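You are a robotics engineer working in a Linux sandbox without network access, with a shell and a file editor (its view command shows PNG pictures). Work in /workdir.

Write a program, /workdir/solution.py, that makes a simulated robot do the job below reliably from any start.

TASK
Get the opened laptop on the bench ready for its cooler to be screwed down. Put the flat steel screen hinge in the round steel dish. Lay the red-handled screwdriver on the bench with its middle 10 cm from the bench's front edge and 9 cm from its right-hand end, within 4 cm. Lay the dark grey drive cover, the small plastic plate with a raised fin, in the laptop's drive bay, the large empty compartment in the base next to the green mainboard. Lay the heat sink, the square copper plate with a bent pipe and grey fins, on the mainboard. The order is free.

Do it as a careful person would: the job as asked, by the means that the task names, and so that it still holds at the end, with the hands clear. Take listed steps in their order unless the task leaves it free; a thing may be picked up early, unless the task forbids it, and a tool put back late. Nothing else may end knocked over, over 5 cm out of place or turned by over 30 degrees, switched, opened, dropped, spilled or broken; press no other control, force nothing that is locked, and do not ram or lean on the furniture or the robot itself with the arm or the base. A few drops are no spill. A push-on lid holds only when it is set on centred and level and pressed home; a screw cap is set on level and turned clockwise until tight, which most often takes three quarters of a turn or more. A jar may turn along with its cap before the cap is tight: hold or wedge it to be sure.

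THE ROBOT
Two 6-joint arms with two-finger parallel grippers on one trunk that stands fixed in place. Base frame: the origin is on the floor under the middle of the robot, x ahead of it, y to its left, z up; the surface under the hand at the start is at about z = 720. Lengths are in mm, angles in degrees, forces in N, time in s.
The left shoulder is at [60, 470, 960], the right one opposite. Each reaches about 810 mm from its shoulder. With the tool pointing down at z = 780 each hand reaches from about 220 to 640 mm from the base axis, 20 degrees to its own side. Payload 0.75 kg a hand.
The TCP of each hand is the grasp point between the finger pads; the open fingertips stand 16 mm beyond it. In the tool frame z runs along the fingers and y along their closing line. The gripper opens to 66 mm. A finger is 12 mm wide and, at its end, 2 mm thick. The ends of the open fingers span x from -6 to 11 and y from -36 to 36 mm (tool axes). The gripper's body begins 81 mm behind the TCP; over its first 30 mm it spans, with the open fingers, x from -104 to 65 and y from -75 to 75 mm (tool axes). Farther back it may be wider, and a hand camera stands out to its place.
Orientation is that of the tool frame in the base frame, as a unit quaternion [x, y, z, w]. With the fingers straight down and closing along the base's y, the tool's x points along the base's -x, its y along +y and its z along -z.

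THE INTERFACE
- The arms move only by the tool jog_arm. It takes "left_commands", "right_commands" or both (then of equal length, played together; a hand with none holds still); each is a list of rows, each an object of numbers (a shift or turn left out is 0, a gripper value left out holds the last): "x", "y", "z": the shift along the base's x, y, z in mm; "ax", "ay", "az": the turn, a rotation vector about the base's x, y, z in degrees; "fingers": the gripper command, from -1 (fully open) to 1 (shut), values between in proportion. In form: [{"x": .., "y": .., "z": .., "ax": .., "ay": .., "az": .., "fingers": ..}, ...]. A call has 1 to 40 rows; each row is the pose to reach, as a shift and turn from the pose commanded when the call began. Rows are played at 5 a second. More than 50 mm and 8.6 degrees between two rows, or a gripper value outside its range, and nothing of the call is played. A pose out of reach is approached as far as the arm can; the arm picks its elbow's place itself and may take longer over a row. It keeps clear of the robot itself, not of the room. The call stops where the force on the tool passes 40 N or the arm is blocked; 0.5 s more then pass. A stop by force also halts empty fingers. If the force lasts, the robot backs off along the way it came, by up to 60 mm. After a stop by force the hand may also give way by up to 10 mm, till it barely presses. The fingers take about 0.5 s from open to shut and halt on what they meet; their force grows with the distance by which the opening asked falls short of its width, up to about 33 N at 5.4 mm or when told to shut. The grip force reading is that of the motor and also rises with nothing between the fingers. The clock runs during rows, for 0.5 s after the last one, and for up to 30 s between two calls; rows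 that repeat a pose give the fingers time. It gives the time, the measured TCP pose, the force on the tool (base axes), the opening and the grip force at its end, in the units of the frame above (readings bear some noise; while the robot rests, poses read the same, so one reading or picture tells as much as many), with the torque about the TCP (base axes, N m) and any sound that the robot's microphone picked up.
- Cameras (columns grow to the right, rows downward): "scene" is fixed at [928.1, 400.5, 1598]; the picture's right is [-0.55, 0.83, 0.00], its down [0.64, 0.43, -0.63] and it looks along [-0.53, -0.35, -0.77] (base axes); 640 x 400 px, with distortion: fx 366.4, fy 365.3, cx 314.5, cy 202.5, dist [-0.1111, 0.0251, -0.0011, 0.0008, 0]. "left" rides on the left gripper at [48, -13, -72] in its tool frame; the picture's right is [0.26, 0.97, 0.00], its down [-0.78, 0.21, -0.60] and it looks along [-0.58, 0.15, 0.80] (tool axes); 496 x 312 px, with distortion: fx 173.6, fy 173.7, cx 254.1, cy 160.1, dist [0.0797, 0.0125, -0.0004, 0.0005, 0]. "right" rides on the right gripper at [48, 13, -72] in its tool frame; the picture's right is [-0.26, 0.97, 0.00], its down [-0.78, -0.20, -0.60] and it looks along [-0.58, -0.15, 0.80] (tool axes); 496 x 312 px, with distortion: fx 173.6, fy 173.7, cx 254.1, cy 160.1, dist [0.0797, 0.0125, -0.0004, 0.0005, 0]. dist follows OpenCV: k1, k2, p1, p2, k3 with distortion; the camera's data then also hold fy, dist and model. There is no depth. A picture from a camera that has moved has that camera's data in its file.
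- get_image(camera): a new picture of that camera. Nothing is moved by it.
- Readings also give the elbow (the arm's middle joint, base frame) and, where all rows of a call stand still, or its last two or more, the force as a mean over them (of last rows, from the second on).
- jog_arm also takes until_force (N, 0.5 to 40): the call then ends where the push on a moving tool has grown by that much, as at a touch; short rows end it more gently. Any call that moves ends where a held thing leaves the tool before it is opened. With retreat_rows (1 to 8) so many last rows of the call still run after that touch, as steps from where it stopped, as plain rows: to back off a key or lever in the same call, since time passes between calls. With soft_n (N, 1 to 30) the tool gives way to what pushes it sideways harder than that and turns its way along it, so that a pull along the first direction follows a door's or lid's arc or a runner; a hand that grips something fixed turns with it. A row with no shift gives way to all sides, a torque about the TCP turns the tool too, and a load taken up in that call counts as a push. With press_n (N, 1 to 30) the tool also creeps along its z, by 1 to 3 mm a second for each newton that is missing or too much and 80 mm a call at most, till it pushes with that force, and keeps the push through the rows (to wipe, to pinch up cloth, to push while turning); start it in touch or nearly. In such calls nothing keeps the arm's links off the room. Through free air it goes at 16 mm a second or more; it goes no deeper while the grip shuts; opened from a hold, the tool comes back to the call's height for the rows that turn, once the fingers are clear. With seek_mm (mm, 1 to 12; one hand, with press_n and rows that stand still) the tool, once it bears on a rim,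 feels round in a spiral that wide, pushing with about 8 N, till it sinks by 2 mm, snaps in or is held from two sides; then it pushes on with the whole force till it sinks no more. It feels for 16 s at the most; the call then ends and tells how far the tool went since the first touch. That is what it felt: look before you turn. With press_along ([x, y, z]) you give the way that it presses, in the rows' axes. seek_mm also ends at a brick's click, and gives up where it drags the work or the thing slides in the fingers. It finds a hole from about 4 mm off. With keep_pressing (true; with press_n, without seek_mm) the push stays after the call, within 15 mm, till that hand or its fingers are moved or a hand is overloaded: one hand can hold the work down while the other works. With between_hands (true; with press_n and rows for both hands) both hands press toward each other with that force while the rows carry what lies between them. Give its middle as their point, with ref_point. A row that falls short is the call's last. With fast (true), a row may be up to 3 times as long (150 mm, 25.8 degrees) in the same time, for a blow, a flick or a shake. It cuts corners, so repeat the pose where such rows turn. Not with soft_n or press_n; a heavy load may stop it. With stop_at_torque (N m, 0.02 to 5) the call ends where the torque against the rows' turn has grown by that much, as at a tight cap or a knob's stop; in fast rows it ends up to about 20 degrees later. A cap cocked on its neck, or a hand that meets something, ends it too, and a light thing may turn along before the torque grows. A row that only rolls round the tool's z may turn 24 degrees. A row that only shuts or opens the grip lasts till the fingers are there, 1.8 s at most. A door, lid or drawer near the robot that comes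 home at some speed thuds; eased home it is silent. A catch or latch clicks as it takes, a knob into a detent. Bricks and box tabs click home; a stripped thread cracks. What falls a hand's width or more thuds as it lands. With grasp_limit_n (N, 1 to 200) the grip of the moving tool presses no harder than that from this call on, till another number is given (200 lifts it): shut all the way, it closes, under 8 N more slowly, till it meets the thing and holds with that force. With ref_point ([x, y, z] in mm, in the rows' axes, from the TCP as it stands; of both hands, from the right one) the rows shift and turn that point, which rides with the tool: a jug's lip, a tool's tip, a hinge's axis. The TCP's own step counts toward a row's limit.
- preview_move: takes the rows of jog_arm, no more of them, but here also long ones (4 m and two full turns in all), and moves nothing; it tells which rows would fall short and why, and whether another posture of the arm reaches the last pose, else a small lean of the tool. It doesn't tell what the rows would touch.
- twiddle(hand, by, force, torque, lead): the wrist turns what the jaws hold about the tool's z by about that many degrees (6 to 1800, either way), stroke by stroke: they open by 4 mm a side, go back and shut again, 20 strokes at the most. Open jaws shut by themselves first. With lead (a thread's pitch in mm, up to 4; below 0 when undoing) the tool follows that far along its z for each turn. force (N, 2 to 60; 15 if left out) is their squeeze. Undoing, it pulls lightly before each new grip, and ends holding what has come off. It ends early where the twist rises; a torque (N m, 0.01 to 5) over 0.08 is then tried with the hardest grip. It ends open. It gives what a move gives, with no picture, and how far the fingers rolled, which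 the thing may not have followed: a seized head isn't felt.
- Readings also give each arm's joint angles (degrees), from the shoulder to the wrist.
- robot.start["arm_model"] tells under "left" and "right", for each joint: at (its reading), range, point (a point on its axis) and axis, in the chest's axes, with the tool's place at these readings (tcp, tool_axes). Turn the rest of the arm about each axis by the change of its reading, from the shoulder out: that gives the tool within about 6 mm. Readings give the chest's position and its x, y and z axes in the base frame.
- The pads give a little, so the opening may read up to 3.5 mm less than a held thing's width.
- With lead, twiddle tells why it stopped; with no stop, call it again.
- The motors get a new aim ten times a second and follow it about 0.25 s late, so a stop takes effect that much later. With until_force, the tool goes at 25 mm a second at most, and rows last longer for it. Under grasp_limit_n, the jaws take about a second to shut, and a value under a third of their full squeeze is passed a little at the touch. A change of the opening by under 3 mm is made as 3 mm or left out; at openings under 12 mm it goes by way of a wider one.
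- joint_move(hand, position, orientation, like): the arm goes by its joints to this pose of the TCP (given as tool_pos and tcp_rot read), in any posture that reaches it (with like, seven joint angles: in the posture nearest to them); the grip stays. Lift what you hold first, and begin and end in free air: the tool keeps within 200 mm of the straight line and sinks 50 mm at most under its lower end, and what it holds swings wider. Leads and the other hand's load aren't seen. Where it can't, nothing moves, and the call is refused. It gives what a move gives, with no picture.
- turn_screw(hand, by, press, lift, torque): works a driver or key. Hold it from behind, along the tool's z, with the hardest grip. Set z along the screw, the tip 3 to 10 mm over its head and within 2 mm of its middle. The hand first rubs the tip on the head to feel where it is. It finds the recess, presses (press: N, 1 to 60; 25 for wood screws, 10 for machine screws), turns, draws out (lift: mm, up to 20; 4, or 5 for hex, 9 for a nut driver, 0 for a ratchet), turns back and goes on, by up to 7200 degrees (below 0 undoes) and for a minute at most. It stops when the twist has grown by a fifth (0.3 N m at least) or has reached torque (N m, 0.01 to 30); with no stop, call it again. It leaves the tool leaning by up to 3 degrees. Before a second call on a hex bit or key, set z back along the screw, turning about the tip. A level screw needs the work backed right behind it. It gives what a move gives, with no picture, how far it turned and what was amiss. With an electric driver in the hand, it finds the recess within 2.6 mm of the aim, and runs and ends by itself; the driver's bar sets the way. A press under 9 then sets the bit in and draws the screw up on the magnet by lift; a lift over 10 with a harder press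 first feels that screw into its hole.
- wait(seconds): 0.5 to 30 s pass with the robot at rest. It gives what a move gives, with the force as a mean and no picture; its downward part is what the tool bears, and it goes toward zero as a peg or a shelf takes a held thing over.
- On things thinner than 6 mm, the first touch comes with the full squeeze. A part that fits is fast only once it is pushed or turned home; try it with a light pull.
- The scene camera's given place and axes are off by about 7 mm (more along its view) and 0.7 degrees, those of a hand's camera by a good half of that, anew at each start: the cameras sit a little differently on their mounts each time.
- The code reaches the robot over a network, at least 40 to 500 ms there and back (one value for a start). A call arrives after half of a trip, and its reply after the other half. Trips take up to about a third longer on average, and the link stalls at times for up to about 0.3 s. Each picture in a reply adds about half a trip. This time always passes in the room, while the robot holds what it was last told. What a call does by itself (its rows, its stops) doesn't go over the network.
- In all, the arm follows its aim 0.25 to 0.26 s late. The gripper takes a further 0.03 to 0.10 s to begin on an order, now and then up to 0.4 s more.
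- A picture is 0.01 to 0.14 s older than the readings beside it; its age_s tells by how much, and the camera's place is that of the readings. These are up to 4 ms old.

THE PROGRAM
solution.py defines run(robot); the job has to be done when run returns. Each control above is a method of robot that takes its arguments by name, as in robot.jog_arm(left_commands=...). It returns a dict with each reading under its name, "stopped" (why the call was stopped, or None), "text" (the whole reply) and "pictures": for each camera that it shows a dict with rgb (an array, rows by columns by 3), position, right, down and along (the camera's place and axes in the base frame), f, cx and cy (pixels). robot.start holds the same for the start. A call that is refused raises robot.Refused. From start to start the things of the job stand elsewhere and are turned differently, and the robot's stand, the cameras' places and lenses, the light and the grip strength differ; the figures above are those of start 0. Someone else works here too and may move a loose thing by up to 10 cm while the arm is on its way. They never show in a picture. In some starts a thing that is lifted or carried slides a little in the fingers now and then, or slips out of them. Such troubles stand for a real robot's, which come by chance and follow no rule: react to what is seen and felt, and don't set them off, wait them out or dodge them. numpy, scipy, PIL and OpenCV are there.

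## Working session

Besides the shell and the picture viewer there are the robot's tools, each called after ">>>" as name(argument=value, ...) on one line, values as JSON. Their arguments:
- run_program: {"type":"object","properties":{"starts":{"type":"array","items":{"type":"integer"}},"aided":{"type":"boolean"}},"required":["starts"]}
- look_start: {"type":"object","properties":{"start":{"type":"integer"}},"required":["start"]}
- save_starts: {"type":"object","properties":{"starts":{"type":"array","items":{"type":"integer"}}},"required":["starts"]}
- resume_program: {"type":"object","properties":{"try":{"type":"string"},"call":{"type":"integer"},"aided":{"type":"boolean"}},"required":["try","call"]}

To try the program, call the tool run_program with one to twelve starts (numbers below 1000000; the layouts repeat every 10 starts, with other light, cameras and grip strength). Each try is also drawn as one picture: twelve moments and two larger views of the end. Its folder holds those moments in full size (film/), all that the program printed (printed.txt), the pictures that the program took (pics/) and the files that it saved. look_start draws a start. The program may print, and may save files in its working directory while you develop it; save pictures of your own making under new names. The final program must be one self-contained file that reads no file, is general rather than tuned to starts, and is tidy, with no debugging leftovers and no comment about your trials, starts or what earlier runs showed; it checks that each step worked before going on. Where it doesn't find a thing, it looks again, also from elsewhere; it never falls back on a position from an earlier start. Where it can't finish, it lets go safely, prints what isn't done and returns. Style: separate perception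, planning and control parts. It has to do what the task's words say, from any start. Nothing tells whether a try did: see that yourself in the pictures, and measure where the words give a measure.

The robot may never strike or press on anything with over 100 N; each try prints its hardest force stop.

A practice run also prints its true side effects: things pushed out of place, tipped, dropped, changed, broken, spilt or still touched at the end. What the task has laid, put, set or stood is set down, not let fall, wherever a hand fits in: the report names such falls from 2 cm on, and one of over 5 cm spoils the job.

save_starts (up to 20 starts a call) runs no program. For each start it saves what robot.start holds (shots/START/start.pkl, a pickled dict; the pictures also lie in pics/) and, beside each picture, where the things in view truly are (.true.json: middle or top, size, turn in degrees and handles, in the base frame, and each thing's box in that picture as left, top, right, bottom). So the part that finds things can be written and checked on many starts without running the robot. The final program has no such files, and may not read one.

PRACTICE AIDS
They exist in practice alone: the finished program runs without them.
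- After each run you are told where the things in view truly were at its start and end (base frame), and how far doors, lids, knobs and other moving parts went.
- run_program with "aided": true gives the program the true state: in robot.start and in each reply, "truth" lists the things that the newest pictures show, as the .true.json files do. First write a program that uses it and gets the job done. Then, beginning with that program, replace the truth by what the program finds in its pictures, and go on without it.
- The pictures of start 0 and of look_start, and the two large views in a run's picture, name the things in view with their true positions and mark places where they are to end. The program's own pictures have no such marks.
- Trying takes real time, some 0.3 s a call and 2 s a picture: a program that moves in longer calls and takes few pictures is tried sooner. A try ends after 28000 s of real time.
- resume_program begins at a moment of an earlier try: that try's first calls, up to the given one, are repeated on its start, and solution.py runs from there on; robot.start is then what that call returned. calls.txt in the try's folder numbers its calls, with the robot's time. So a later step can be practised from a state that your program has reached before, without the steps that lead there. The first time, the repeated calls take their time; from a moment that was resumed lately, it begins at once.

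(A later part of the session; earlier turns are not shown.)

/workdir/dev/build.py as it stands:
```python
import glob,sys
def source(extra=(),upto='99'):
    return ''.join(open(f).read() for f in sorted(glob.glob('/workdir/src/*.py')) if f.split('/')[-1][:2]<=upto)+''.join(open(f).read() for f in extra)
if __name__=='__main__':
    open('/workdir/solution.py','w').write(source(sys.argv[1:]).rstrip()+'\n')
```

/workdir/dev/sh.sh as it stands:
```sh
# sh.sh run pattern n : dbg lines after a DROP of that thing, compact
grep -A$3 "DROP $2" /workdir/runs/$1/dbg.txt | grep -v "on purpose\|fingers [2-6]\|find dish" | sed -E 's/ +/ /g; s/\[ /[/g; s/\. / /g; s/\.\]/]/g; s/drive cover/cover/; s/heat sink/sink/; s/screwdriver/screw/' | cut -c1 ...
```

```bash
cd /workdir/src; cat 50_plan* 51_tasks* 60_arm*
```

```text
# ======================================================================================
# Planning: poses and ways of one arm
# ======================================================================================

class Trouble(Exception):
    """A step that did not work out; the job looks again and tries anew."""


@dataclass
class Plan:
    """A way to move a thing to a goal.

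    Reach and hold are the tool's poses in the thing's frame, before and after the fingers shut.
    """
    thing: Thing
    hand: str
    grip: Grip
    opening: float
    reach: np.ndarray
    hold: np.ndarray
    goal: np.ndarray
    cost: float


@cache
def ways_to_take(thing):
    """Grips, openings, reaches, holds and costs for the ways in which a hand can take a thing.

    The shutting fingers turn the thing till it lies flat on their pads, so a twist of the tool
    is lost, and so is a roll unless the thing is round.
    """
    index, flip, lean, roll, twist = combinations(
        range(len(thing.grips)), (0, 180), (-38, -26, -16, -8, 0, 8, 16, 26, 38),
        (-24, -14, -5, 0, 5, 14, 24), (0,) if thing.is_round else (-30, 0, 30))
    grips = [thing.grips[number] for number in index]
    tips, yaw, width, _, is_round, costs = map(np.array, zip(*map(astuple, grips)))
    tips = tips + np.outer(width / 2 * np.sin(np.radians(np.abs(roll))), (0, 0, 1))
    openings = np.minimum(width + 2 * FINGER_GAP + np.abs(twist) / 3, FULL_OPENING)
    reaches = tool_down(tips, yaw + flip + twist, lean, roll) @ pose(-FINGERTIP)
    holds = tool_down(tips, yaw + flip, lean, roll * is_round) @ pose(-FINGERTIP)
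    costs = costs + (lean / 9) ** 2 + (roll / np.where(is_round, 8, 3.5)) ** 2 + (roll / 13) ** 4 + (twist / 7) ** 2
    return grips, openings, reaches, holds, costs


class Planner:
    """Chooses poses and ways that one arm reaches with ease and that keep clear of the room."""

    EASY_LOW = np.array([-150, -95, 40, -70, 20, -163])
    EASY_HIGH = np.array([150, 60, 150, 70, 116, 163])
    SIGHT_LINE = np.array([-0.22, 0, 1]) / np.hypot(0.22, 1)
    BARRED = 1000.0

    def __init__(self, hand, chain, room, field_of_view):
        self.hand, self.chain, self.room, self.field_of_view = hand, chain, room, field_of_view

    def clearances(self, tools, opening, thing=None, hollow=False):
        """For each pose, how far the hand stays from the fixed blocks and from the low things."""
        middles = HAND_BALLS[:, :3] + HAND_BALLS[:, 4:] * np.multiply.outer(opening, (0, 0.5, 0))[..., None, :]
        return (self.room.distances(transform(tools, middles), thing, hollow) - HAND_BALLS[:, 3]).min(-1)

    def postures(self, tools, clearances, wanted):
        """Joint angles for these poses, and a cost for strain and for less clearance than wanted."""
        joints, misses = self.chain.posture(tools)
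        strain = np.maximum(self.EASY_LOW - joints, joints - self.EASY_HIGH).max(1).clip(0)
        barred = (misses > 1) | (strain > 8) | (clearances[0] < 0) | (clearances[1] < -20)
        tightness = (1 - clearances / [[wanted], [0.7 * wanted]]).clip(0)
        costs = 2 * strain + 25 * (tightness ** 2).sum(0) + 8 * (-clearances[1]).clip(0)
        return joints, costs + self.BARRED * barred

    def hidden(self, tools, points):
        """The share of these points that the hand's camera would not see."""
        return 1 - self.field_of_view.sample(transform(inverse(tools), points))[1].mean(-1)

    def view(self, start, points, distance, yaw=None, lean=10):
        """A posture from which the camera sees these points from about this far."""
        yaws, leans, rolls = combinations(
            np.arange(-165, 181, 15), (-20, -10, 0, 10, 20, 35), (-25, -12, 0, 12, 25))
        tools = tool_down((0, 0, 0), yaws, leans, rolls)
        middle = (points.min(0) + points.max(0)) / 2
        eye = self.field_of_view.frame[:3, 3]
        tools[:, :3, 3] = middle - tools[:, :3, :3] @ (eye + distance * self.SIGHT_LINE)
        joints, costs = self.postures(tools, self.clearances(tools, FULL_OPENING), 50)
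        sight = np.linspace(middle, transform(tools, [eye])[:, 0], 12, axis=1)
        screened = np.min([block.distance(sight).min(1) for block in self.room.fixed_blocks()], 0) < 5
        costs += 40 * self.hidden(tools, points) + 40 * screened + 0.3 * np.hypot(leans - lean, rolls)
        costs += 0.05 * np.abs(joints - start).max(1) if yaw is None else 0.3 * np.abs(wrap(yaws - yaw))
        if costs.min() >= self.BARRED:
            raise Trouble(f"the {self.hand} hand has no place to look from")
        return joints[np.argmin(costs)]

    def at_place(self, thing, place, holds, openings):
        """Postures and their costs for a hand with its fingers round a thing that lies here."""
        tools = place @ holds
        joints, costs = self.postures(tools, self.clearances(tools, openings, thing, hollow=True), 25)
        tips = transform(tools, FINGERTIP + np.multiply.outer(openings, [(0, -0.5, 0), (0, 0.5, 0)]))
        sunk = (BENCH_Z + self.room.heights(tips, thing) - tips[..., 2]).max(1)
        return joints, costs + 3 * (sunk - 2).clip(0)

    def grasp(self, thing, place, goals, start, failed):
        """The easiest plan to move a thing to one of the goals, unlike the plans that failed."""
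        grips, openings, reaches, holds, own_costs = ways_to_take(thing)
        loose = np.array([grip.loose for grip in grips])
        taking, costs = self.at_place(thing, place, reaches, openings)
        above = raised(place @ reaches, HOVER)
        costs += own_costs + 3 * (8 - self.clearances(above, FULL_OPENING, thing)[0]).clip(0)
        costs += 8 * self.hidden(above, transform(place, thing.corners))
        costs += 0.01 * np.abs(taking - start).max(1)
        for plan in failed:
            changes = inverse(plan.reach) @ reaches
            costs += 15 * (1 - norm(turn_of(changes)) / 40 - norm(changes[:, :3, 3]) / 40).clip(0)
        usable = np.argsort(costs)[:80]
        plans = []
        for goal, goal_cost in goals:
            laying, total = self.at_place(thing, goal, holds[usable], loose[usable])
            total += costs[usable] + goal_cost + 0.02 * np.abs(laying - taking[usable]).max(1)
            best = usable[np.argmin(total)]
            plans.append(Plan(thing, self.hand, grips[best], openings[best], reaches[best], holds[best],
                              goal, total.min()))
        return min(plans, key=lambda plan: plan.cost)

    def clearance_on_way(self, tools, opening, plan):
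        """The least clearance of the hand, and of what it holds by the plan, at these poses."""
        if plan is None:
            return self.clearances(tools, opening).min()
        load = transform(tools @ inverse(plan.hold), plan.thing.block.corners)
        return min(self.clearances(tools, opening, plan.thing).min(), self.room.distances(load, plan.thing).min())

    def route(self, start, end, opening, plan=None):
        """The joint path to a posture: straight if that is clear, else higher or drawn back."""
        ends = self.chain.forward([start, end])
        wanted = min(20, self.clearance_on_way(ends, opening, plan) - 2)
        best = (0, None)
        for stations in self.detours(start, end, ends):
            path = np.vstack([self.chain.line(*leg, 35) for leg in zip(stations, stations[1:])])
            fine = np.linspace(np.vstack([start, path[:-1]]), path, 4)[1:].reshape(-1, 6)
            if np.maximum(self.chain.limits[:, 0] + 2 - fine, fine + 2 - self.chain.limits[:, 1]).max() > 0:
                continue
            clearance = self.clearance_on_way(self.chain.forward(fine), opening, plan)
            if clearance >= wanted:
                return path
            best = max(best, (clearance, path), key=lambda pair: pair[0])
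        if best[1] is None:
            raise Trouble(f"the {self.hand} hand has no clear way")
        return best[1]

    def detours(self, start, end, ends):
        """Lists of postures from the start to the end: higher, nearer the robot, out from the lid."""
        yield [start, end]
        front, middle = self.room.laptop[:2, 3]
        x, y, z = ends[:, :3, 3].T
        for rise, limit, side in ((0, np.inf, 0), (25, np.inf, 0), (0, front, 0), (25, front - 50, 0),
                                  (0, np.inf, 300), (25, front + 100, 320), (90, np.inf, 0),
                                  (90, front - 50, 0), (220, front, 0)):
            stations = ends.copy()
            stations[:, 0, 3] = np.minimum(x, limit)
            stations[:, 1, 3] = middle + np.sign(y - middle) * np.maximum(np.abs(y - middle), side * (x > front))
            stations[:, 2, 3] = np.maximum(z, min(z.max(), z.min() + 120) + rise)
            joints, misses = self.chain.solve(stations, np.array([start, end]))
            if misses.max() < 1:
                moved = norm(stations[:, :3, 3] - ends[:, :3, 3]) > 3
                yield [start, *joints[moved], end]


# ======================================================================================
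# Planning: where the things are to go
# ======================================================================================

class Task:
    """One thing to move: its goals with their costs, and the test of its final place.

    Another task may have to prepare the goal. After a mishap the thing's pose is in doubt.
    """

    thing, wording = None, ""

    def __init__(self, room, preparation=None):
        self.room, self.preparation, self.failed_plans = room, preparation, []
        self.is_in_doubt = self.has_fallen = False


class HingeIntoDish(Task):
    thing, wording = HINGE, "the hinge is not in the dish"

    def goals(self):
        return [(self.room.places[DISH] @ flat_pose(0, 0, yaw, DISH_FLOOR), 0) for yaw in range(0, 360, 30)]

    def is_done(self, place):
        return DISH in self.room.places and apart(place, self.room.places[DISH]) < 45


class CoverIntoBay(Task):
    thing, wording = COVER, "the drive cover is not in the drive bay"

    def goals(self):
        # Off the middle, so that the finger outside the fin has room.
        return [(self.room.laptop @ flat_pose(*BAY.frame[:2, 3], yaw, BAY_Z) @ pose((4, 6, 0)), 0)
                for yaw in (90, -90)]

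    def is_done(self, place):
        plate = transform(place, COVER.parts[0].corners)
        return BAY.on(self.room.laptop).beside(plate).max() < 2


class SinkOntoBoard(Task):
    thing, wording = SINK, "the heat sink is not on the mainboard"

    def goals(self):
        # The plate goes over the socket and the fins onto the bare strip of board beside it.
        plate = SINK.parts[0].corners.mean(0) * (1, 1, 0)
        return [(self.room.laptop @ flat_pose(-18, -112, yaw, BOARD_Z) @ pose(-plate), abs(yaw - 48))
                for yaw in (43, 48, 53)]

    def is_done(self, place):
        plate, fins = (transform(inverse(self.room.laptop) @ place, part.corners.mean(0))
                       for part in SINK.parts[:2])
        board = BOARD_OUTLINE.astype(np.float32)
        return min(cv2.pointPolygonTest(board, tuple(point[:2]), True) for point in (plate, fins)) > 5


def screwdriver_spot(room):
    return room.bench @ pose((100, 90, 0))


def shifts_within(*radii):
    return at_height(np.vstack([(0, 0), *(circle(radius, 16) for radius in radii)]), 0)


SCREWDRIVER_AXIS = at_height([(x, 0) for x in range(-72, 73, 12)], 9)
DISH_BERTH = 78.0  # from the dish's middle to the axis of a screwdriver that lies under its rim


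class ScrewdriverToCorner(Task):
    """Its goals leave room for the dish where it is, and where it will have to end."""

    thing, wording = SCREWDRIVER, "the screwdriver is not at its place"

    def goals(self):
        spot, home = screwdriver_spot(self.room), self.room.dish_home[:3, 3]
        away = home - spot[:3, 3]
        last_dish = home + np.clip(DISH_BERTH - norm(away), 0, 36) * away / max(norm(away), 1e-6)
        places = spot @ np.array([pose(shift, (0, 0, yaw)) for shift in shifts_within(8, 14, 18, 22, 26)
                                  for yaw in range(0, 360, 15)])
        axes = transform(places, SCREWDRIVER_AXIS)
        clearance = self.room.distances(axes, SCREWDRIVER).min((0, 2)) - 9
        inside_edges = transform(inverse(self.room.bench), axes)[..., :2].min((1, 2))
        costs = (apart(places, spot) / 7) ** 2 + 2 * (12 - clearance).clip(0) + 2 * (15 - inside_edges).clip(0)
        costs += 2 * (DISH_BERTH - norm(axes - last_dish).min(1)).clip(0)
        costs[clearance < 0] = np.inf
        chosen = [turn + 24 * shift for turn in range(24) for shift in np.argsort(costs[turn::24])[:2]]
        return [(places[index], costs[index]) for index in chosen if np.isfinite(costs[index])]

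    def is_done(self, place):
        return apart(place, screwdriver_spot(self.room)) < 31 and place[2, 3] < BENCH_Z + 5


class DishAside(Task):
    """The dish makes way for the hand that lays the screwdriver."""

    thing = DISH

    def goals(self):
        shifts = shifts_within(20, 35, 50, 65, 80, 95)
        places = shifted(self.room.dish_home, shifts)
        costs = norm(shifts) + 4 * (102 - apart(places, screwdriver_spot(self.room))).clip(0)
        costs += 0.9 * (125 - self.room.distances(places[:, :3, 3], DISH).min(0)).clip(0)
        return [(places[np.argmin(costs)], 0)]

    def is_done(self, place):
        return apart(place, screwdriver_spot(self.room)) > 86


class DishAtHome(Task):
    """The dish ends as near to where it first stood as the screwdriver allows."""

    thing, wording = DISH, "the dish is not back at its place"

    def goals(self):
        shifts = shifts_within(8, 16, 24, 30, 34, 38)
        places, costs = shifted(self.room.dish_home, shifts), norm(shifts)
        if SCREWDRIVER in self.room.places:
            axis = transform(self.room.places[SCREWDRIVER], SCREWDRIVER_AXIS)
            costs += 3 * (DISH_BERTH - norm(places[:, None, :3, 3] - axis).min(1)).clip(0)
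        return [(places[np.argmin(costs)], 0)]

    def is_done(self, place):
        return apart(place, self.room.dish_home) < 43


# ======================================================================================
# Control
# ======================================================================================

class Link:
    """The robot's calls, with its newest readings."""

    def __init__(self, robot):
        self.robot, self.start, self.readings = robot, robot.start, robot.start

    def call(self, name, **arguments):
        try:
            reply = getattr(self.robot, name)(**arguments)
        except self.robot.Refused as refusal:
            raise Trouble(f"{name} was refused: {refusal}") from refusal
        if "left_tool_pos" in reply:
            self.readings = reply
        return reply

    def tool(self, hand):
        frame = pose(self.readings[hand + "_tool_pos"])
        frame[:3, :3] = Rotation.from_quat(self.readings[hand + "_tcp_rot"]).as_matrix()
        return frame

    def joints(self, hand):
        return np.array(self.readings[hand + "_joint angles"])[Chain.MOVING]

    def opening(self, hand):
        return self.readings[hand + "_gripper_width"]


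class Arm:
    """Moves one hand to true poses; each joint's command leads by its sag and its friction's play."""

    PLAY = np.array([0.15, 0.45, 0.45, 0.15, 0.24, 0.2])
    PLAY_PER_LEVER = np.array([0, 0.0011, 0, 0, 0, 0])
    SAG_PER_LEVER = 0.0024
    STILL = np.array([0.04, 0.05, 0.06, 0.12, 0.12, 0.3])
    LEAST_REVERSAL = np.array([0, 0.5, 1.5, 0, 0, 0])
    LONG_TRAVEL = 0.8

    def __init__(self, link, hand, calibration):
        self.link, self.hand, self.calibration = link, hand, calibration
        self.chain = calibration.chains[hand]
        self.lead = np.zeros(6)
        self.command = self.readings - self.sag_and_play(self.readings)[0]

    @property
    def readings(self):
        return self.link.joints(self.hand)

    @property
    def joints(self):
        return self.readings + self.calibration.offsets(self.hand)

    @property
    def tool(self):
        return self.chain.forward(self.joints)

    @property
    def opening(self):
        return self.link.opening(self.hand)

    @property
    def is_empty(self):
        return self.opening < 1

    @property
    def push(self):
        return self.link.readings[self.hand + "_contact_force"][2]

    def miss(self, target):
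        """Where the fingertips are, from where they would be at this pose."""
        return transform(self.tool, FINGERTIP) - transform(target, FINGERTIP)

    def sag_and_play(self, joints):
        tools, points, axes = self.chain.links(joints)
        hand = tools[0, :3, 3] - 100 * tools[0, :3, 2]
        levers = (np.cross(hand - points[0], (0, 0, -1)) * axes[0]).sum(1)
        return self.SAG_PER_LEVER * levers, self.PLAY + self.PLAY_PER_LEVER * np.abs(levers)

    def send(self, commands, opening):
        """Plays commanded postures as rows of one call."""
        commands = [self.command, *commands]
        tools = self.chain.forward(commands)
        sizes = np.maximum(norm(np.diff(tools[:, :3, 3], axis=0)) / 48,
                           norm(turn_of(tools[1:] @ inverse(tools[:-1]))) / 8.3)
        targets = self.chain.forward(np.vstack(
            [np.linspace(a, b, int(size) + 2)[1:] for a, b, size in zip(commands, commands[1:], sizes)]))
        changes = np.hstack([targets[:, :3, 3] - tools[0, :3, 3], turn_of(targets @ inverse(tools[0]))])
        rows = [dict(zip(("x", "y", "z", "ax", "ay", "az"), change)) for change in changes.tolist()]
        if opening is not None:
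            for row in rows:
                row["fingers"] = float(np.clip(1 - 2 * opening / FULL_OPENING, -1, 1))
        reply = self.link.call("jog_arm", **{self.hand + "_commands": rows})
        if reply["stopped"]:
            self.command, self.lead = self.readings, np.zeros(6)
            raise Trouble(f"the {self.hand} hand {reply['stopped']}")
        self.command = commands[-1]

    def follow(self, path, opening=None):
        """Goes through a path of true postures."""
        offsets = self.calibration.offsets(self.hand)
        for part in np.array_split(path - offsets, (len(path) - 1) // 24 + 1):
            last, lead, travel, commands = self.readings, self.lead, np.zeros(6), []
            bias = self.command - (last + lead - self.sag_and_play(last)[0])
            for joints in part:
                sag, play = self.sag_and_play(joints)
                steps = np.where(np.abs(joints - last) > self.STILL, joints - last, 0)
                last, travel = last + steps, np.where(steps * travel < 0, 0, travel) + steps
                anew = (steps != 0) & ((steps * lead <= 0) | (np.abs(travel) > self.LONG_TRAVEL))
                lead = np.where(anew, play * np.sign(steps), lead)
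                commands.append(last + lead - sag + bias)
            self.send(commands, opening)
            # A joint that has come some way has taken up its play; the others show it by their miss.
            lag = last - self.readings
            self.lead = lead + np.where(np.abs(travel) > self.LONG_TRAVEL, 0, lag)

    def move(self, target, step=15.0, opening=None):
        """Goes along a straight line to a pose that is near.

        Shoulder and elbow jump when they turn back, so the wrist does such small steps for them.
        """
        start = self.joints
        end = self.chain.solve(target, start)[0][0]
        free = ((end - start) * self.lead >= 0) | (np.abs(end - start) >= self.LEAST_REVERSAL)
        path = self.chain.line(start, end, step)
        if not free.all():
            ends, misses = self.chain.solve(target, start, free, lever=30)
            path = np.linspace(start, ends[0] if misses[0] < 1.2 else end, len(path) + 1)[1:]
        self.follow(path, opening)

    def lower(self, target, careful, opening=None):
        """Goes down to a pose, the last stretch in short steps, till it is there or bears."""
        self.move(raised(target, careful), opening=opening)
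        bearing = np.clip(self.push, 4, 9) + 5
        for _ in range(16):
            height = self.miss(target)[2]
            if height < 2.3 or self.push > bearing:
                break
            self.move(raised(target, max(height - 5, min(height - 1.5, 3))))

    def set_fingers(self, opening):
        """Opens or shuts the fingers while the joints go slack, so that the hand stops pushing."""
        self.send([self.command - self.lead] * 5, opening)
        self.lead = np.zeros(6)
        return self.opening
```

```bash
cd /workdir/src; cat 70_job*; cd ../dev; cat dbg.py x4.py lib.py t59.py t77.py
```

```text
# ======================================================================================
# The job
# ======================================================================================

class Job:
    """Looks, moves one thing, and looks again, until each thing is seen at its place."""

    ATTEMPTS, ROUNDS = 6, 4
    # Views: the point in the laptop's frame, the camera's distance, the tool's yaw and its lean.
    BOARD_VIEWS = (((-30, -60), 250, 0, 0), ((-20, -50), 200, -50, 0), ((-30, -80), 180, 50, 20),
                   ((-10, -20), 220, 20, -10), ((-50, -90), 160, -20, 10), ((0, -40), 190, -85, 10),
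                   ((-40, -70), 200, 85, 10), ((-10, -60), 170, 0, 35), ((-30, -60), 230, -35, 20))
    CORNER_VIEWS = (((-150, -450), 260, -50, -10), ((-130, -470), 230, 50, -10), ((-170, -400), 280, 0, -10),
                    ((-40, -520), 330, 20, -10), ((-170, -380), 260, -90, -10), ((0, -420), 250, 90, -10))
    SIDE_VIEWS = ((1.3, 0, -10), (1.0, -60, 20), (1.0, 60, 20))
    SWEEP = ((-60, -100), (-20, 90), (-70, -290), (110, -290), (-70, -430), (110, -430),
             (-70, 290), (110, 290), (-70, 440), (110, 440), (-70, 590), (110, 590))

    def __init__(self, robot):
        self.link = Link(robot)
        start = robot.start
        chains = {hand: Chain(start["arm_model"][hand], start["chest position"]) for hand in HANDS}
        self.eyes = Eyes(self.link, chains)
        self.room = self.eyes.room
        self.arms = {hand: Arm(self.link, hand, self.eyes.calibration) for hand in HANDS}
        self.planners = {hand: Planner(hand, chains[hand], self.room, self.eyes.field_of_view(hand))
                         for hand in HANDS}
        dish_at_home = DishAtHome(self.room)
        self.tasks = [ScrewdriverToCorner(self.room, DishAside(self.room)), dish_at_home,
                      HingeIntoDish(self.room, dish_at_home), SinkOntoBoard(self.room), CoverIntoBay(self.room)]
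        self.undone = list(self.tasks)
        self.parked, self.moves = set(), 0

    # ---- getting about

    def park(self, *hands):
        for hand in hands:
            if hand not in self.parked:
                chain = self.arms[hand].chain
                rest = tool_down(chain.points[0] * (0, 0.9, 0) + (350, 0, 1000))
                self.drive(hand, chain.posture(rest)[0][0])
                self.parked.add(hand)

    def drive(self, hand, joints, plan=None):
        """Takes a hand to a posture: open, or with the thing that it holds by the plan."""
        arm = self.arms[hand]
        path = self.planners[hand].route(arm.joints, joints, arm.opening if plan else FULL_OPENING, plan)
        arm.follow(path, None if plan else FULL_OPENING)

    def go(self, hand, joints, plan=None):
        """The same, with the other hand out of its way."""
        self.park(HANDS[hand == HANDS[0]])
        self.parked.discard(hand)
        self.drive(hand, joints, plan)

    def go_to(self, hand, tool, plan=None):
        self.go(hand, self.arms[hand].chain.posture(tool)[0][0], plan)

    def look(self, hand, points, distance, **options):
        points = np.atleast_2d(points)
        self.go(hand, self.planners[hand].view(self.arms[hand].joints, points, distance, **options))
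        return self.eyes.hand_picture(hand)

    def hand_for(self, point):
        """The hand on that side; over the laptop, the one that is already at work."""
        at_work = [hand for hand in HANDS if hand not in self.parked]
        side = transform(inverse(self.room.laptop), point)[1]
        if len(at_work) == 1 and abs(side) < 170:
            return at_work[0]
        return "left" if side > 0 else "right"

    # ---- getting to know the room

    def survey(self):
        """Finds the laptop, calibrates both arms on it, and finds the bench and the loose things."""
        if not any(self.eyes.find_laptop(self.eyes.take(camera)) for camera in ("scene", *HANDS)):
            raise Trouble("the laptop is not found")
        self.park(*HANDS)
        overview = self.eyes.take("scene")
        self.eyes.align_scene(overview)
        views = {hand: self.calibrate(hand) for hand in HANDS}
        self.find_bench(views["right"])
        scene = self.eyes.scene_picture(overview)
        for thing in (DISH, SINK, COVER, SCREWDRIVER):
            for place in self.eyes.guesses(thing, scene)[:1]:
                self.room.places[thing] = place
        first, seen = self.room.places.get(DISH), self.locate(DISH)
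        was_moved = first is not None and 25 < apart(first, seen) < 130
        self.room.dish_home = first if was_moved else seen

    def find_bench(self, earlier):
        pictures = []
        for point, distance, yaw, lean in self.CORNER_VIEWS:
            middle = transform(self.room.laptop, (*point, 0))
            pictures.append(self.look("right", middle, distance, yaw=yaw, lean=lean))
            if len(pictures) >= 3 and self.eyes.find_bench(pictures, earlier):
                return
        raise Trouble("the bench's corner is not found")

    def calibrate(self, hand):
        """Shows a hand's camera the mainboard from many sides, at last from over its own side."""
        self.park(hand)
        pictures, good = [self.eyes.hand_picture(hand)], 0
        for point, distance, yaw, lean in self.BOARD_VIEWS:
            middle = transform(self.room.laptop, (*point, BOARD_Z))
            pictures.append(self.look(hand, middle, distance, yaw=yaw, lean=lean))
            good += self.eyes.calibrate(pictures)
            self.planners[hand].field_of_view = self.eyes.field_of_view(hand)
            if good == 6:
                break
        if good < 3:
            raise Trouble(f"the {hand} hand's camera does not make out the mainboard")
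        aside = transform(self.room.laptop, (-70, 200 if hand == "left" else -310, 0))
        pictures.append(self.look(hand, aside, 290, yaw=0, lean=0))
        self.eyes.calibrate(pictures)
        return pictures

    def look_for(self, thing, place, distance, lean):
        hand = self.hand_for(place[:3, 3])
        picture = self.look(hand, transform(place, thing.corners), distance, lean=lean)
        if self.room.heights(place[:3, 3]) in (BOARD_Z, BAY_Z):
            self.eyes.follow_laptop(picture)
        return self.eyes.find(thing, picture, place[:3, 3])

    def examine(self, thing):
        """Looks from several sides at a thing that may lie askew near its noted place."""
        place, pictures, seen = self.room.places[thing], [], None
        hand = self.hand_for(place[:3, 3])
        for distance, yaw, lean in self.SIDE_VIEWS:
            pictures.append(self.look(hand, transform(place, thing.corners), distance * thing.viewing,
                                      yaw=yaw, lean=lean))
            seen = self.eyes.askew_sighting(thing, pictures, place[:3, 3])
            if seen and seen.counts(0.9, 0.7):
                place = self.room.laid(thing, seen.place)
        if not (seen and seen.counts(0.9, 0.8)):
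            return None
        is_flat = norm(transform(place, thing.corners) - transform(seen.place, thing.corners)).max() < 6
        self.room.places[thing] = place if is_flat else seen.place
        return self.room.places[thing]

    def leads(self, thing):
        """Places at which to look for a thing, with the distance and lean, the likeliest first."""
        sweep = [self.room.laid(thing, self.room.laptop @ pose((*point, 0))) for point in self.SWEEP]
        last = self.room.places.get(thing, sweep[0])
        yield last, thing.viewing, 10
        yield last, 1.3 * thing.viewing, -10
        self.room.places.pop(thing, None)
        self.park(*HANDS)
        for place in self.eyes.guesses(thing, self.eyes.scene_picture())[:2]:
            yield place, thing.viewing, 10
        for place in sorted(sweep, key=lambda place: apart(place, last)):
            yield place, 1.2 * thing.viewing, 0

    def locate(self, thing):
        for lead in self.leads(thing):
            with suppress(Trouble):
                place = self.look_for(thing, *lead)
                if place is not None:
                    return place
        raise Trouble(f"the {thing.name} is not found")

    # ---- moving a thing

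    def plan(self, task, place):
        goals = task.goals()
        plans = [planner.grasp(task.thing, place, goals, self.arms[hand].joints, task.failed_plans)
                 for hand, planner in self.planners.items()] if goals else []
        plans = [plan for plan in plans if plan.cost < Planner.BARRED]
        if not plans:
            raise Trouble(f"no hand can move the {task.thing.name}")
        return min(plans, key=lambda plan: plan.cost + 5 * (plan.hand in self.parked))

    def approach(self, task, place):
        """Brings a hand over the thing, and follows it if it has been moved meanwhile."""
        for _ in range(3):
            plan = self.plan(task, place)
            self.go_to(plan.hand, raised(place @ plan.reach, HOVER))
            seen = self.eyes.find(task.thing, self.eyes.hand_picture(plan.hand), place[:3, 3])
            if seen is not None and apart(seen, place) < 10 and abs(yaw_of(inverse(place) @ seen)) < 10:
                return plan, seen
            place = self.locate(task.thing)
        raise Trouble(f"the {task.thing.name} does not stay where it was seen")

    def take(self, plan, place):
        arm, tool = self.arms[plan.hand], place @ plan.reach
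        # The lower finger of a rolled hand rises as it shuts, so the hand follows it down.
        dip = (plan.opening - plan.grip.width) / 2 * abs(tool[2, 1])
        arm.lower(raised(tool, dip), 14, plan.opening)
        if arm.miss(tool)[2] > dip + 10:
            raise Trouble(f"the fingers do not get round the {plan.thing.name}")
        if dip > 1.5:
            arm.move(raised(arm.tool, -dip), opening=plan.grip.width + 4)
        opening = arm.set_fingers(0)
        if opening < 1.5 or abs(opening - plan.grip.width) > 6.5:
            raise Trouble(f"the fingers missed the {plan.thing.name}")
        plan.hold = plan.hold @ inverse(tool) @ arm.tool

    def carry(self, plan, goal):
        """Takes the held thing to over its goal."""
        self.go_to(plan.hand, raised(goal @ plan.hold, HOVER), plan)
        if self.arms[plan.hand].is_empty:
            raise Trouble(f"the {plan.thing.name} has slipped")

    def lay(self, plan, goal):
        self.arms[plan.hand].lower(goal @ plan.hold, 22)

    def deliver(self, task, plan):
        """Lifts the held thing and lays it at its goal, unless the dish has been moved meanwhile."""
        arm = self.arms[plan.hand]
        arm.move(raised(arm.tool, HOVER))
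        self.carry(plan, plan.goal)
        if task.preparation:
            picture = self.eyes.hand_picture(plan.hand).without(plan.thing.bodies(arm.tool @ inverse(plan.hold)))
            if self.eyes.is_gone(DISH, picture):
                raise Trouble("the dish has been moved")
        self.lay(plan, plan.goal)

    def drag(self, plan):
        arm, tool = self.arms[plan.hand], plan.goal @ plan.hold
        for _ in range(3):
            arm.move(tool, 8)
            if norm(arm.miss(tool)[:2]) < 2:
                break

    def put_back(self, plan, place):
        """Sets a thing that hangs in the air down where it came from, or else right below."""
        arm = self.arms[plan.hand]
        try:
            self.carry(plan, place)
        except Trouble:
            place = self.room.laid(plan.thing, arm.tool @ inverse(plan.hold))
        if not arm.is_empty:
            self.lay(plan, place)

    def let_go(self, plan, place):
        arm = self.arms[plan.hand]
        self.room.places[plan.thing] = self.room.laid(plan.thing, place)
        arm.set_fingers(max(plan.grip.loose, arm.opening + 8))
        arm.move(raised(arm.tool, HOVER))

    def move_thing(self, task, place):
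        task.has_fallen = False
        plan, place = self.approach(task, place)
        arm = self.arms[plan.hand]
        self.moves += 1
        try:
            self.take(plan, place)
        except Trouble:
            task.failed_plans.append(plan)
            self.let_go(plan, place)
            raise
        try:
            if task.thing is DISH:
                self.drag(plan)
            else:
                self.deliver(task, plan)
        except Trouble:
            held = arm.tool @ inverse(plan.hold)
            task.has_fallen = arm.is_empty and task.thing is not DISH
            if task.has_fallen:
                # A thing that slips lands a little way back along the hand's path.
                back = place[:3, 3] - held[:3, 3]
                self.let_go(plan, shifted(held, back * min(1, 45 / (norm(back) + 1))))
                raise
            task.failed_plans.append(plan)
            if held[2, 3] > self.room.laid(plan.thing, held)[2, 3] + 18:
                self.put_back(plan, place)
            self.let_go(plan, arm.tool @ inverse(plan.hold))
            raise
        self.let_go(plan, arm.tool @ inverse(plan.hold))

    def do(self, task):
        """Works at a task till its thing is seen at its place, laid and not fallen there."""
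        for attempts_left in reversed(range(self.ATTEMPTS + 1)):
            try:
                place = self.examine(task.thing) if task.is_in_doubt else None
                task.is_in_doubt = False
                if place is None:
                    place = self.locate(task.thing)
                if task.is_done(place) and not (task.has_fallen and attempts_left):
                    return True
                if task.preparation and not self.do(task.preparation) and DISH not in self.room.places:
                    return False
                if attempts_left:
                    self.move_thing(task, place)
            except Trouble as trouble:
                print(f"{task.thing.name}: {trouble}")
                if task.thing not in self.room.places:
                    break
                task.is_in_doubt = task.thing is not DISH
        return False

    def work(self):
        """Goes through the tasks until a whole round has moved nothing."""
        if self.room.dish_home is None:
            self.survey()
        for _ in range(self.ROUNDS):
            moves = self.moves
            self.undone = [task for task in self.tasks if not self.do(task)]
            if self.moves == moves:
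                break
        self.park(*HANDS)

    def run(self):
        for _ in range(3):
            try:
                self.work()
                break
            except Trouble as trouble:
                print(trouble)
        undone = "; ".join(task.wording for task in self.undone)
        print(f"Not done: {undone}." if undone else "All four things are at their places.")


def run(robot):
    Job(robot).run()


# ---- dev only
import pickle, time, traceback
np.set_printoptions(suppress=True, precision=1, linewidth=200)
LOG=[]; EV=[]; TRUTH={}; JOB=[]; VERBOSE=False
TN={'hinge':'steel screen hinge','drive cover':'grey drive cover','heat sink':'copper heat sink','screwdriver':'red screwdriver','dish':'screw dish'}
class Proxy:
    def __init__(s,r): s._r=r; s.start=r.start; LOG.append(dict(r.start))
    def __getattr__(s,name):
        f=getattr(s._r,name)
        if not callable(f) or isinstance(f,type): return f
        def g(**kw):
            if JOB: LOG[-1]['state']=snapshot(JOB[0])
            rep=f(**kw); d=dict(rep); d['call']=(name,kw); LOG.append(d)
            for t in d.get('truth') or []: TRUTH[t['name']]=(len(LOG)-1,t)
            return rep
        return g
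def snapshot(j):
    c=j.eyes.calibration; r=j.room
    return copy.deepcopy(dict(errors=c.errors,mounts=c.mounts,claptop=c.laptop,scene=j.eyes.scene_laptop,laptop=r.laptop,bench=r.bench,home=r.dish_home,
        places={t.name:p for t,p in r.places.items()},lead={h:a.lead for h,a in j.arms.items()},parked=j.parked,command={h:a.command for h,a in j.arms.items()},
        readings={k:v for k,v in j.link.readings.items() if k not in ('pictures','truth','text','arm_model')}))
def restore(j,s):
    c=j.eyes.calibration; r=j.room
    c.errors,c.mounts,c.laptop,j.eyes.scene_laptop,r.laptop,r.bench=(s[k] for k in ('errors','mounts','claptop','scene','laptop','bench'))
    r.places={t:s['places'][t.name] for t in (HINGE,COVER,SINK,SCREWDRIVER,DISH) if t.name in s['places']}
    for h in HANDS: j.arms[h].lead=s['lead'][h]; j.planners[h].field_of_view=j.eyes.field_of_view(h)
    r.dish_home=s.get('home'); j.parked=s['parked']; j.link.readings=s['readings']
    for h,a in j.arms.items(): a.command=s['command'][h] if 'command' in s else a.readings+a.lead-a.sag_and_play(a.readings)[0]
def tr(thing):
    i,t=TRUTH.get(TN[thing.name],(None,None))
    if t is None: return ''
    return f" T{'' if i==len(LOG)-1 else '(old)'} {np.array(t['centre'])} y{t['yaw']+(90 if thing is HINGE else 0):.0f} t{t['tilt']} z{t['foot_top_z'][0]}"
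SAID=[]
def say(*a): SAID.append(' '.join(map(str,(f'[{len(LOG)-1}]',*a))))
_print=print
def print(*a): say('PRINT',*a); _print(*a)
def fp(p): return 'None' if p is None else f'{p[:3,3]} y{yaw_of(p):.0f} t{tilt_of(p):.0f}'
def ev(kind,**k):
    if 'picture' in k:
        p=k.pop('picture'); k.update(frame=p.frame,hand=p.hand,joints=p.joints,pic=p.index,clear=np.packbits(p.clear>0.5))
    EV.append(dict(kind=kind,call=len(LOG)-1,**k))
def wrap_method(cls,name,after):
    f=getattr(cls,name)
    def g(self,*a,**k):
        r=f(self,*a,**k); after(self,r,*a,**k); return r
    setattr(cls,name,g)
wrap_method(Job,'__init__',lambda self,r,*a: JOB.append(self))
def _hp(self,r,*a): r.index=len(LOG)-1
wrap_method(Eyes,'hand_picture',_hp); wrap_method(Eyes,'scene_picture',_hp)
LAST=[]
wrap_method(Eyes,'candidates',lambda self,r,*a: LAST.extend(r))
wrap_method(Eyes,'recheck',lambda self,r,*a: LAST.append(r))
def _cand(self,thing,picture,centre,reach,place,word):
    best=[s for s in LAST if place is not None and s.place is place]; rest=sorted([s for s in LAST if place is None or apart(s.place,place)>10 or abs(yaw_of(inverse(s.place)@place))>20],key=lambda s:-s.score); LAST.clear()
    ev('cand',thing=thing.name,picture=picture,centre=centre,reach=reach,found=[(s.place,s.quality,s.share) for s in best+rest],result=place,laptop=self.room.laptop,places={t.name:p for t,p in self.room.places.items()})
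    say(word,thing.name,(fp(place)+f' q{best[0].quality:.2f} s{best[0].share:.2f}') if best else 'NONE',f'next q{rest[0].quality:.2f} s{rest[0].share:.2f}' if rest else '',tr(thing))
wrap_method(Eyes,'find',lambda self,r,thing,picture,centre,reach=130: _cand(self,thing,picture,centre,reach,r,'find'))
wrap_method(Eyes,'guesses',lambda self,r,thing,picture: _cand(self,thing,picture,None,0,r[0] if r else None,'guess'))
def _askew(self,r,thing,pictures,centre,reach=90):
    ev('askew',thing=thing.name,picture=pictures[-1],n=len(pictures),centre=centre,found=[(r.place,r.quality,r.share)] if r else [])
    say('askew',thing.name,len(pictures),(fp(r.place)+f' q{r.quality:.2f} s{r.share:.2f} look{thing.all_looks.index(r.look)}') if r else 'NONE',tr(thing))
wrap_method(Eyes,'askew_sighting',_askew)
def _gone(self,r,thing,picture):
    s=LAST[-1]; LAST.clear(); ev('gone',thing=thing.name,picture=picture,found=[(s.place,s.quality,s.share)]); say('gone?',r,f'q{s.quality:.2f} s{s.share:.2f} d{apart(s.place,self.room.places[thing]):.0f}',tr(thing))
wrap_method(Eyes,'is_gone',_gone)
def _fb(self,r,pictures,others):
    for p in pictures: ev('bench',picture=p,laptop=self.room.laptop)
    T={t['name']:t for t in LOG[0].get('truth') or []}
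    c=self.calibration
    say('bench',len(pictures),r and fp(self.room.bench),'laptop',fp(self.room.laptop),'T',T and T['opened laptop']['centre'],[(c.mount(h)-c.given_mounts[h])[:3,3] for h in HANDS],[c.errors[h][6:9] for h in HANDS])
wrap_method(Eyes,'find_bench',_fb)
def _cal(self,r,pictures):
    if not r: say('no board',pictures[-1].hand,len(pictures))
wrap_method(Eyes,'calibrate',_cal)
def _plan(self,r,task,place):
    z=r.hold[:3,2]; say('plan',task.thing.name,r.hand,f'w{r.grip.width}',f'cost {r.cost:.1f} lean {np.degrees(np.arcsin(-r.reach[2,0])):.0f} roll {np.degrees(np.arcsin(r.reach[2,1])):.0f} goal',fp(inverse(self.room.laptop)@r.goal))
    self.thing=task.thing; self.hand=r.hand
wrap_method(Job,'plan',_plan)
def note(self,what,plan,target):
    a=self.arms[plan.hand]; miss=a.miss(target)
    say(what,f'open {a.opening} miss {miss} f {self.link.readings[plan.hand+"_contact_force"]}'); ev(what,thing=plan.thing.name,opening=a.opening,laptop=self.room.laptop,miss=miss)
def _lower(self,r,target,careful,opening=None): say('lowered',f'open {self.opening} miss {self.miss(target)} f {self.link.readings[self.hand+"_contact_force"]}')
wrap_method(Arm,'lower',_lower)
wrap_method(Arm,'set_fingers',lambda self,r,o: say('fingers',round(o),r))
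wrap_method(Job,'drag',lambda self,r,plan: note(self,'dragged',plan,plan.goal@plan.hold))
_follow=Arm.follow
def follow(self,path,*a,**k):
    q0=self.joints; l0=self.lead
    try: _follow(self,path,*a,**k)
    finally:
        if VERBOSE: say('  f',self.hand[0],'aim',transform(self.chain.forward(path[-1]),FINGERTIP),'miss',self.miss(self.chain.forward(path[-1])),'f',self.link.readings[self.hand+'_contact_force'])
        ev('follow',hand=self.hand,q0=q0,lead=l0,path=path,q1=self.joints,force=self.link.readings[self.hand+'_contact_force'])
Arm.follow=follow
_run=run
def run(robot):
    t0=time.process_time()
    try: _run(Proxy(robot))
    except Exception: traceback.print_exc(); print(traceback.format_exc())
    finally:
        print('calls',len(LOG),'pics',sum('pictures' in d and bool(d['pictures']) for d in LOG),'cpu',round(time.process_time()-t0))
        pickle.dump((LOG,EV),open('log.pkl','wb')); open('dbg.txt','w').write('\n'.join(SAID)+'\n')
# drop test: the first carry of each thing is let fall somewhere on its way
DROPS={}; RNG=np.random.default_rng(); CUT=[None]; NDROP=1; WHICH=None
_carry=Job.carry; _send=Arm.send; _call=Link.call
def carry(self,plan,goal):
    DROPS[plan.thing]=DROPS.get(plan.thing,0)+1
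    if DROPS[plan.thing]>NDROP or (WHICH and plan.thing.name not in WHICH): return _carry(self,plan,goal)
    arm=self.arms[plan.hand]; path=self.planners[plan.hand].route(arm.joints,arm.chain.posture(raised(goal@plan.hold,HOVER))[0][0],arm.opening,plan)
    at=arm.chain.forward(path)[:,:3,3]; s=np.cumsum(np.r_[0,norm(np.diff(at,axis=0))]); k=max(int(np.searchsorted(s,RNG.uniform(0.15,0.9)*s[-1])),1)
    if k>18: arm.follow(path[:k-10]); path=path[k-10:]; k=10
    CUT[0]=(min(k+1,len(path)-1),1-2*(arm.opening+14)/66); arm.follow(path[:k+4]); arm.send([arm.command]*3,0)
    say('DROP',plan.thing.name,arm.opening); raise Trouble('dropped on purpose')
def call(self,name,**k):
    if CUT[0] and name=='jog_arm':
        for r in list(k.values())[0][CUT[0][0]:]: r['fingers']=CUT[0][1]
        CUT[0]=None
    return _call(self,name,**k)
Job.carry=carry; Link.call=call; Job.ATTEMPTS=4; Job.ROUNDS=1
import os
os.environ.setdefault('OMP_NUM_THREADS','1'); os.environ.setdefault('OPENBLAS_NUM_THREADS','1')
import pickle,time,json,glob,sys
from build import source
open(f'/tmp/_sol{os.getpid()}.py','w').write(source()); os.system(f'cp /tmp/_sol{os.getpid()}.py /workdir/dev/.s{os.getpid()}; mv /workdir/dev/.s{os.getpid()} /workdir/dev/_sol.py; rm /tmp/_sol{os.getpid()}.py')
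from _sol import *
from mont import mont
cv2.setNumThreads(1)
np.set_printoptions(suppress=True,linewidth=200,precision=2)
def load(run): return pickle.load(open(f'/workdir/runs/{run}/log.pkl','rb'))
def u8(a): return np.ascontiguousarray(np.clip(a,0,255).astype(np.uint8)[:,:,::-1])
THINGS={t.name:t for t in (HINGE,COVER,SINK,SCREWDRIVER,DISH)}
TN={'hinge':'steel screen hinge','drive cover':'grey drive cover','heat sink':'copper heat sink','screwdriver':'red screwdriver','dish':'screw dish'}
def evpic(LOG,e):
    d=LOG[e['pic']]['pictures']; p=Picture(list(d.values())[0],e['hand'],e['joints']); p.frame=e['frame']
    p.clear=np.unpackbits(e['clear'])[:p.clear.size].reshape(p.clear.shape).astype(np.float32); p.index=e['pic']; return p
def truth_at(LOG,i,name):
    for t in LOG[i].get('truth') or []:
        if t['name']==TN.get(name,name): return t
def overlay(p,items,label='',k=1):
    im=cv2.resize(u8(p.rgb),None,fx=k,fy=k,interpolation=cv2.INTER_CUBIC)
    for (th,place),col in zip(items,[(0,255,255),(255,0,255),(255,255,0),(0,0,255)]*3):
        o=Outline(th,transform(inverse(place),p.frame[:3,3]),4)
        for u in p.project(transform(place,o.points)):
            if np.abs(u).max()<3000: cv2.circle(im,tuple(((u+0.5)*k-0.5).round().astype(int).tolist()),1 if k>1 else 0,col,-1)
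    cv2.putText(im,f'{p.index} {label}',(3,im.shape[0]-6),0,0.55,(0,255,255),2); return im
class FakeLink(Link):
    def __init__(s,LOG): s.LOG=LOG; s.start=s.readings=LOG[0]; s.i=0
    def at(s,i):
        s.i=i; s.readings=[d for d in s.LOG[:i+1] if 'left_tool_pos' in d][-1]
    def call(s,name,**k): return s.LOG[s.i]
def eyes_at(LOG,i):
    """Eyes with the state logged after call i"""
    link=FakeLink(LOG); st=LOG[0]
    E=Eyes(link,{h:Chain(st['arm_model'][h],st['chest position']) for h in HANDS}); set_state(E,LOG,i)
    def pic(i):
        link.at(i); cam=LOG[i]['call'][1]['camera']; p=E.scene_picture() if cam=='scene' else E.hand_picture(cam); p.index=i; return p
    return E,pic
def set_state(E,LOG,i):
    s=next(LOG[k]['state'] for k in list(range(i,len(LOG)))+list(range(i,0,-1)) if 'state' in LOG[k]); c=E.calibration; r=E.room
    c.errors,c.mounts,c.laptop,E.scene_laptop,r.laptop,r.bench=(s[k] for k in ('errors','mounts','claptop','scene','laptop','bench'))
    r.places={THINGS[n]:p for n,p in s['places'].items()}
def stage(o):
    E=Eyes.__new__(Eyes); E.room=r=Room(o['laptop']); r.bench=o['bench']
    r.places[DISH]=o['T']['dish'][0]
    for n,(p,z,t) in o['T'].items():
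        q=r.laid(THINGS[n],p)
        if abs(q[2,3]-z)<8: r.places[THINGS[n]]=q
    p=Picture(o['data'],o['hand']); p.frame=o['frame']; p.index=o['i']; E.hide_fingers(p,o['tool'],o['opening']); p.hide(LAPTOP_LID.on(r.laptop).corners,0)
    if o['opening']<60:
        for n,(q,z,t) in o['T'].items():
            if THINGS[n] not in r.places:
                for part in THINGS[n].parts: p.hide(transform(levelled(q,z),part.corners),5)
    return E,p
def gname(r,pl,th):
    return {0:'bench',3:'bay',14.5:'dish',15.5:'board'}[pl[2,3]-720]
from lib import *
LOG,EV=load('021_start105'); E,pic=eyes_at(LOG,160)
for idx in ([162],[160,162],[160,166,174],[171,174]):
    t0=time.time(); ps=[pic(i) for i in idx]; s=E.askew_sighting(SINK,ps,np.array([450,290,720.])); print(idx,s.place[:3,3],yaw_of(s.place),tilt_of(s.place),s.quality,s.share,time.time()-t0)
# full pictures with finds: t77.py cols scale run:idx,idx ...
from lib import *
ims=[]
for a in sys.argv[3:]:
    run,idx=a.split(':'); LOG,EV=load(run)
    for i in map(int,idx.split(',')):
        es=[e for e in EV if e.get('pic')==i]
        items=[(THINGS[e['thing']],e['found'][0][0]) for e in es if e.get('found')]+[(THINGS[e['thing']],e['expected']) for e in es if 'expected' in e]
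        ims.append(overlay(evpic(LOG,es[0]),items,run[-2:],float(sys.argv[2])))
mont(ims,int(sys.argv[1]),1,'m.png')
```

```bash
cd /workdir/dev; python3 build.py; for r in 110 113 114; do echo == $r; ./sh.sh 022_start$r drive 9; done; python3 t77.py 3 1 022_start110:245,247,250 022_start113:306,308,311 022_start114:291,293,296
```

```text
== 110
== 113
== 114bash: ./sh.sh: Permission denied
bash: ./sh.sh: Permission denied
bash: ./sh.sh: Permission denied
```

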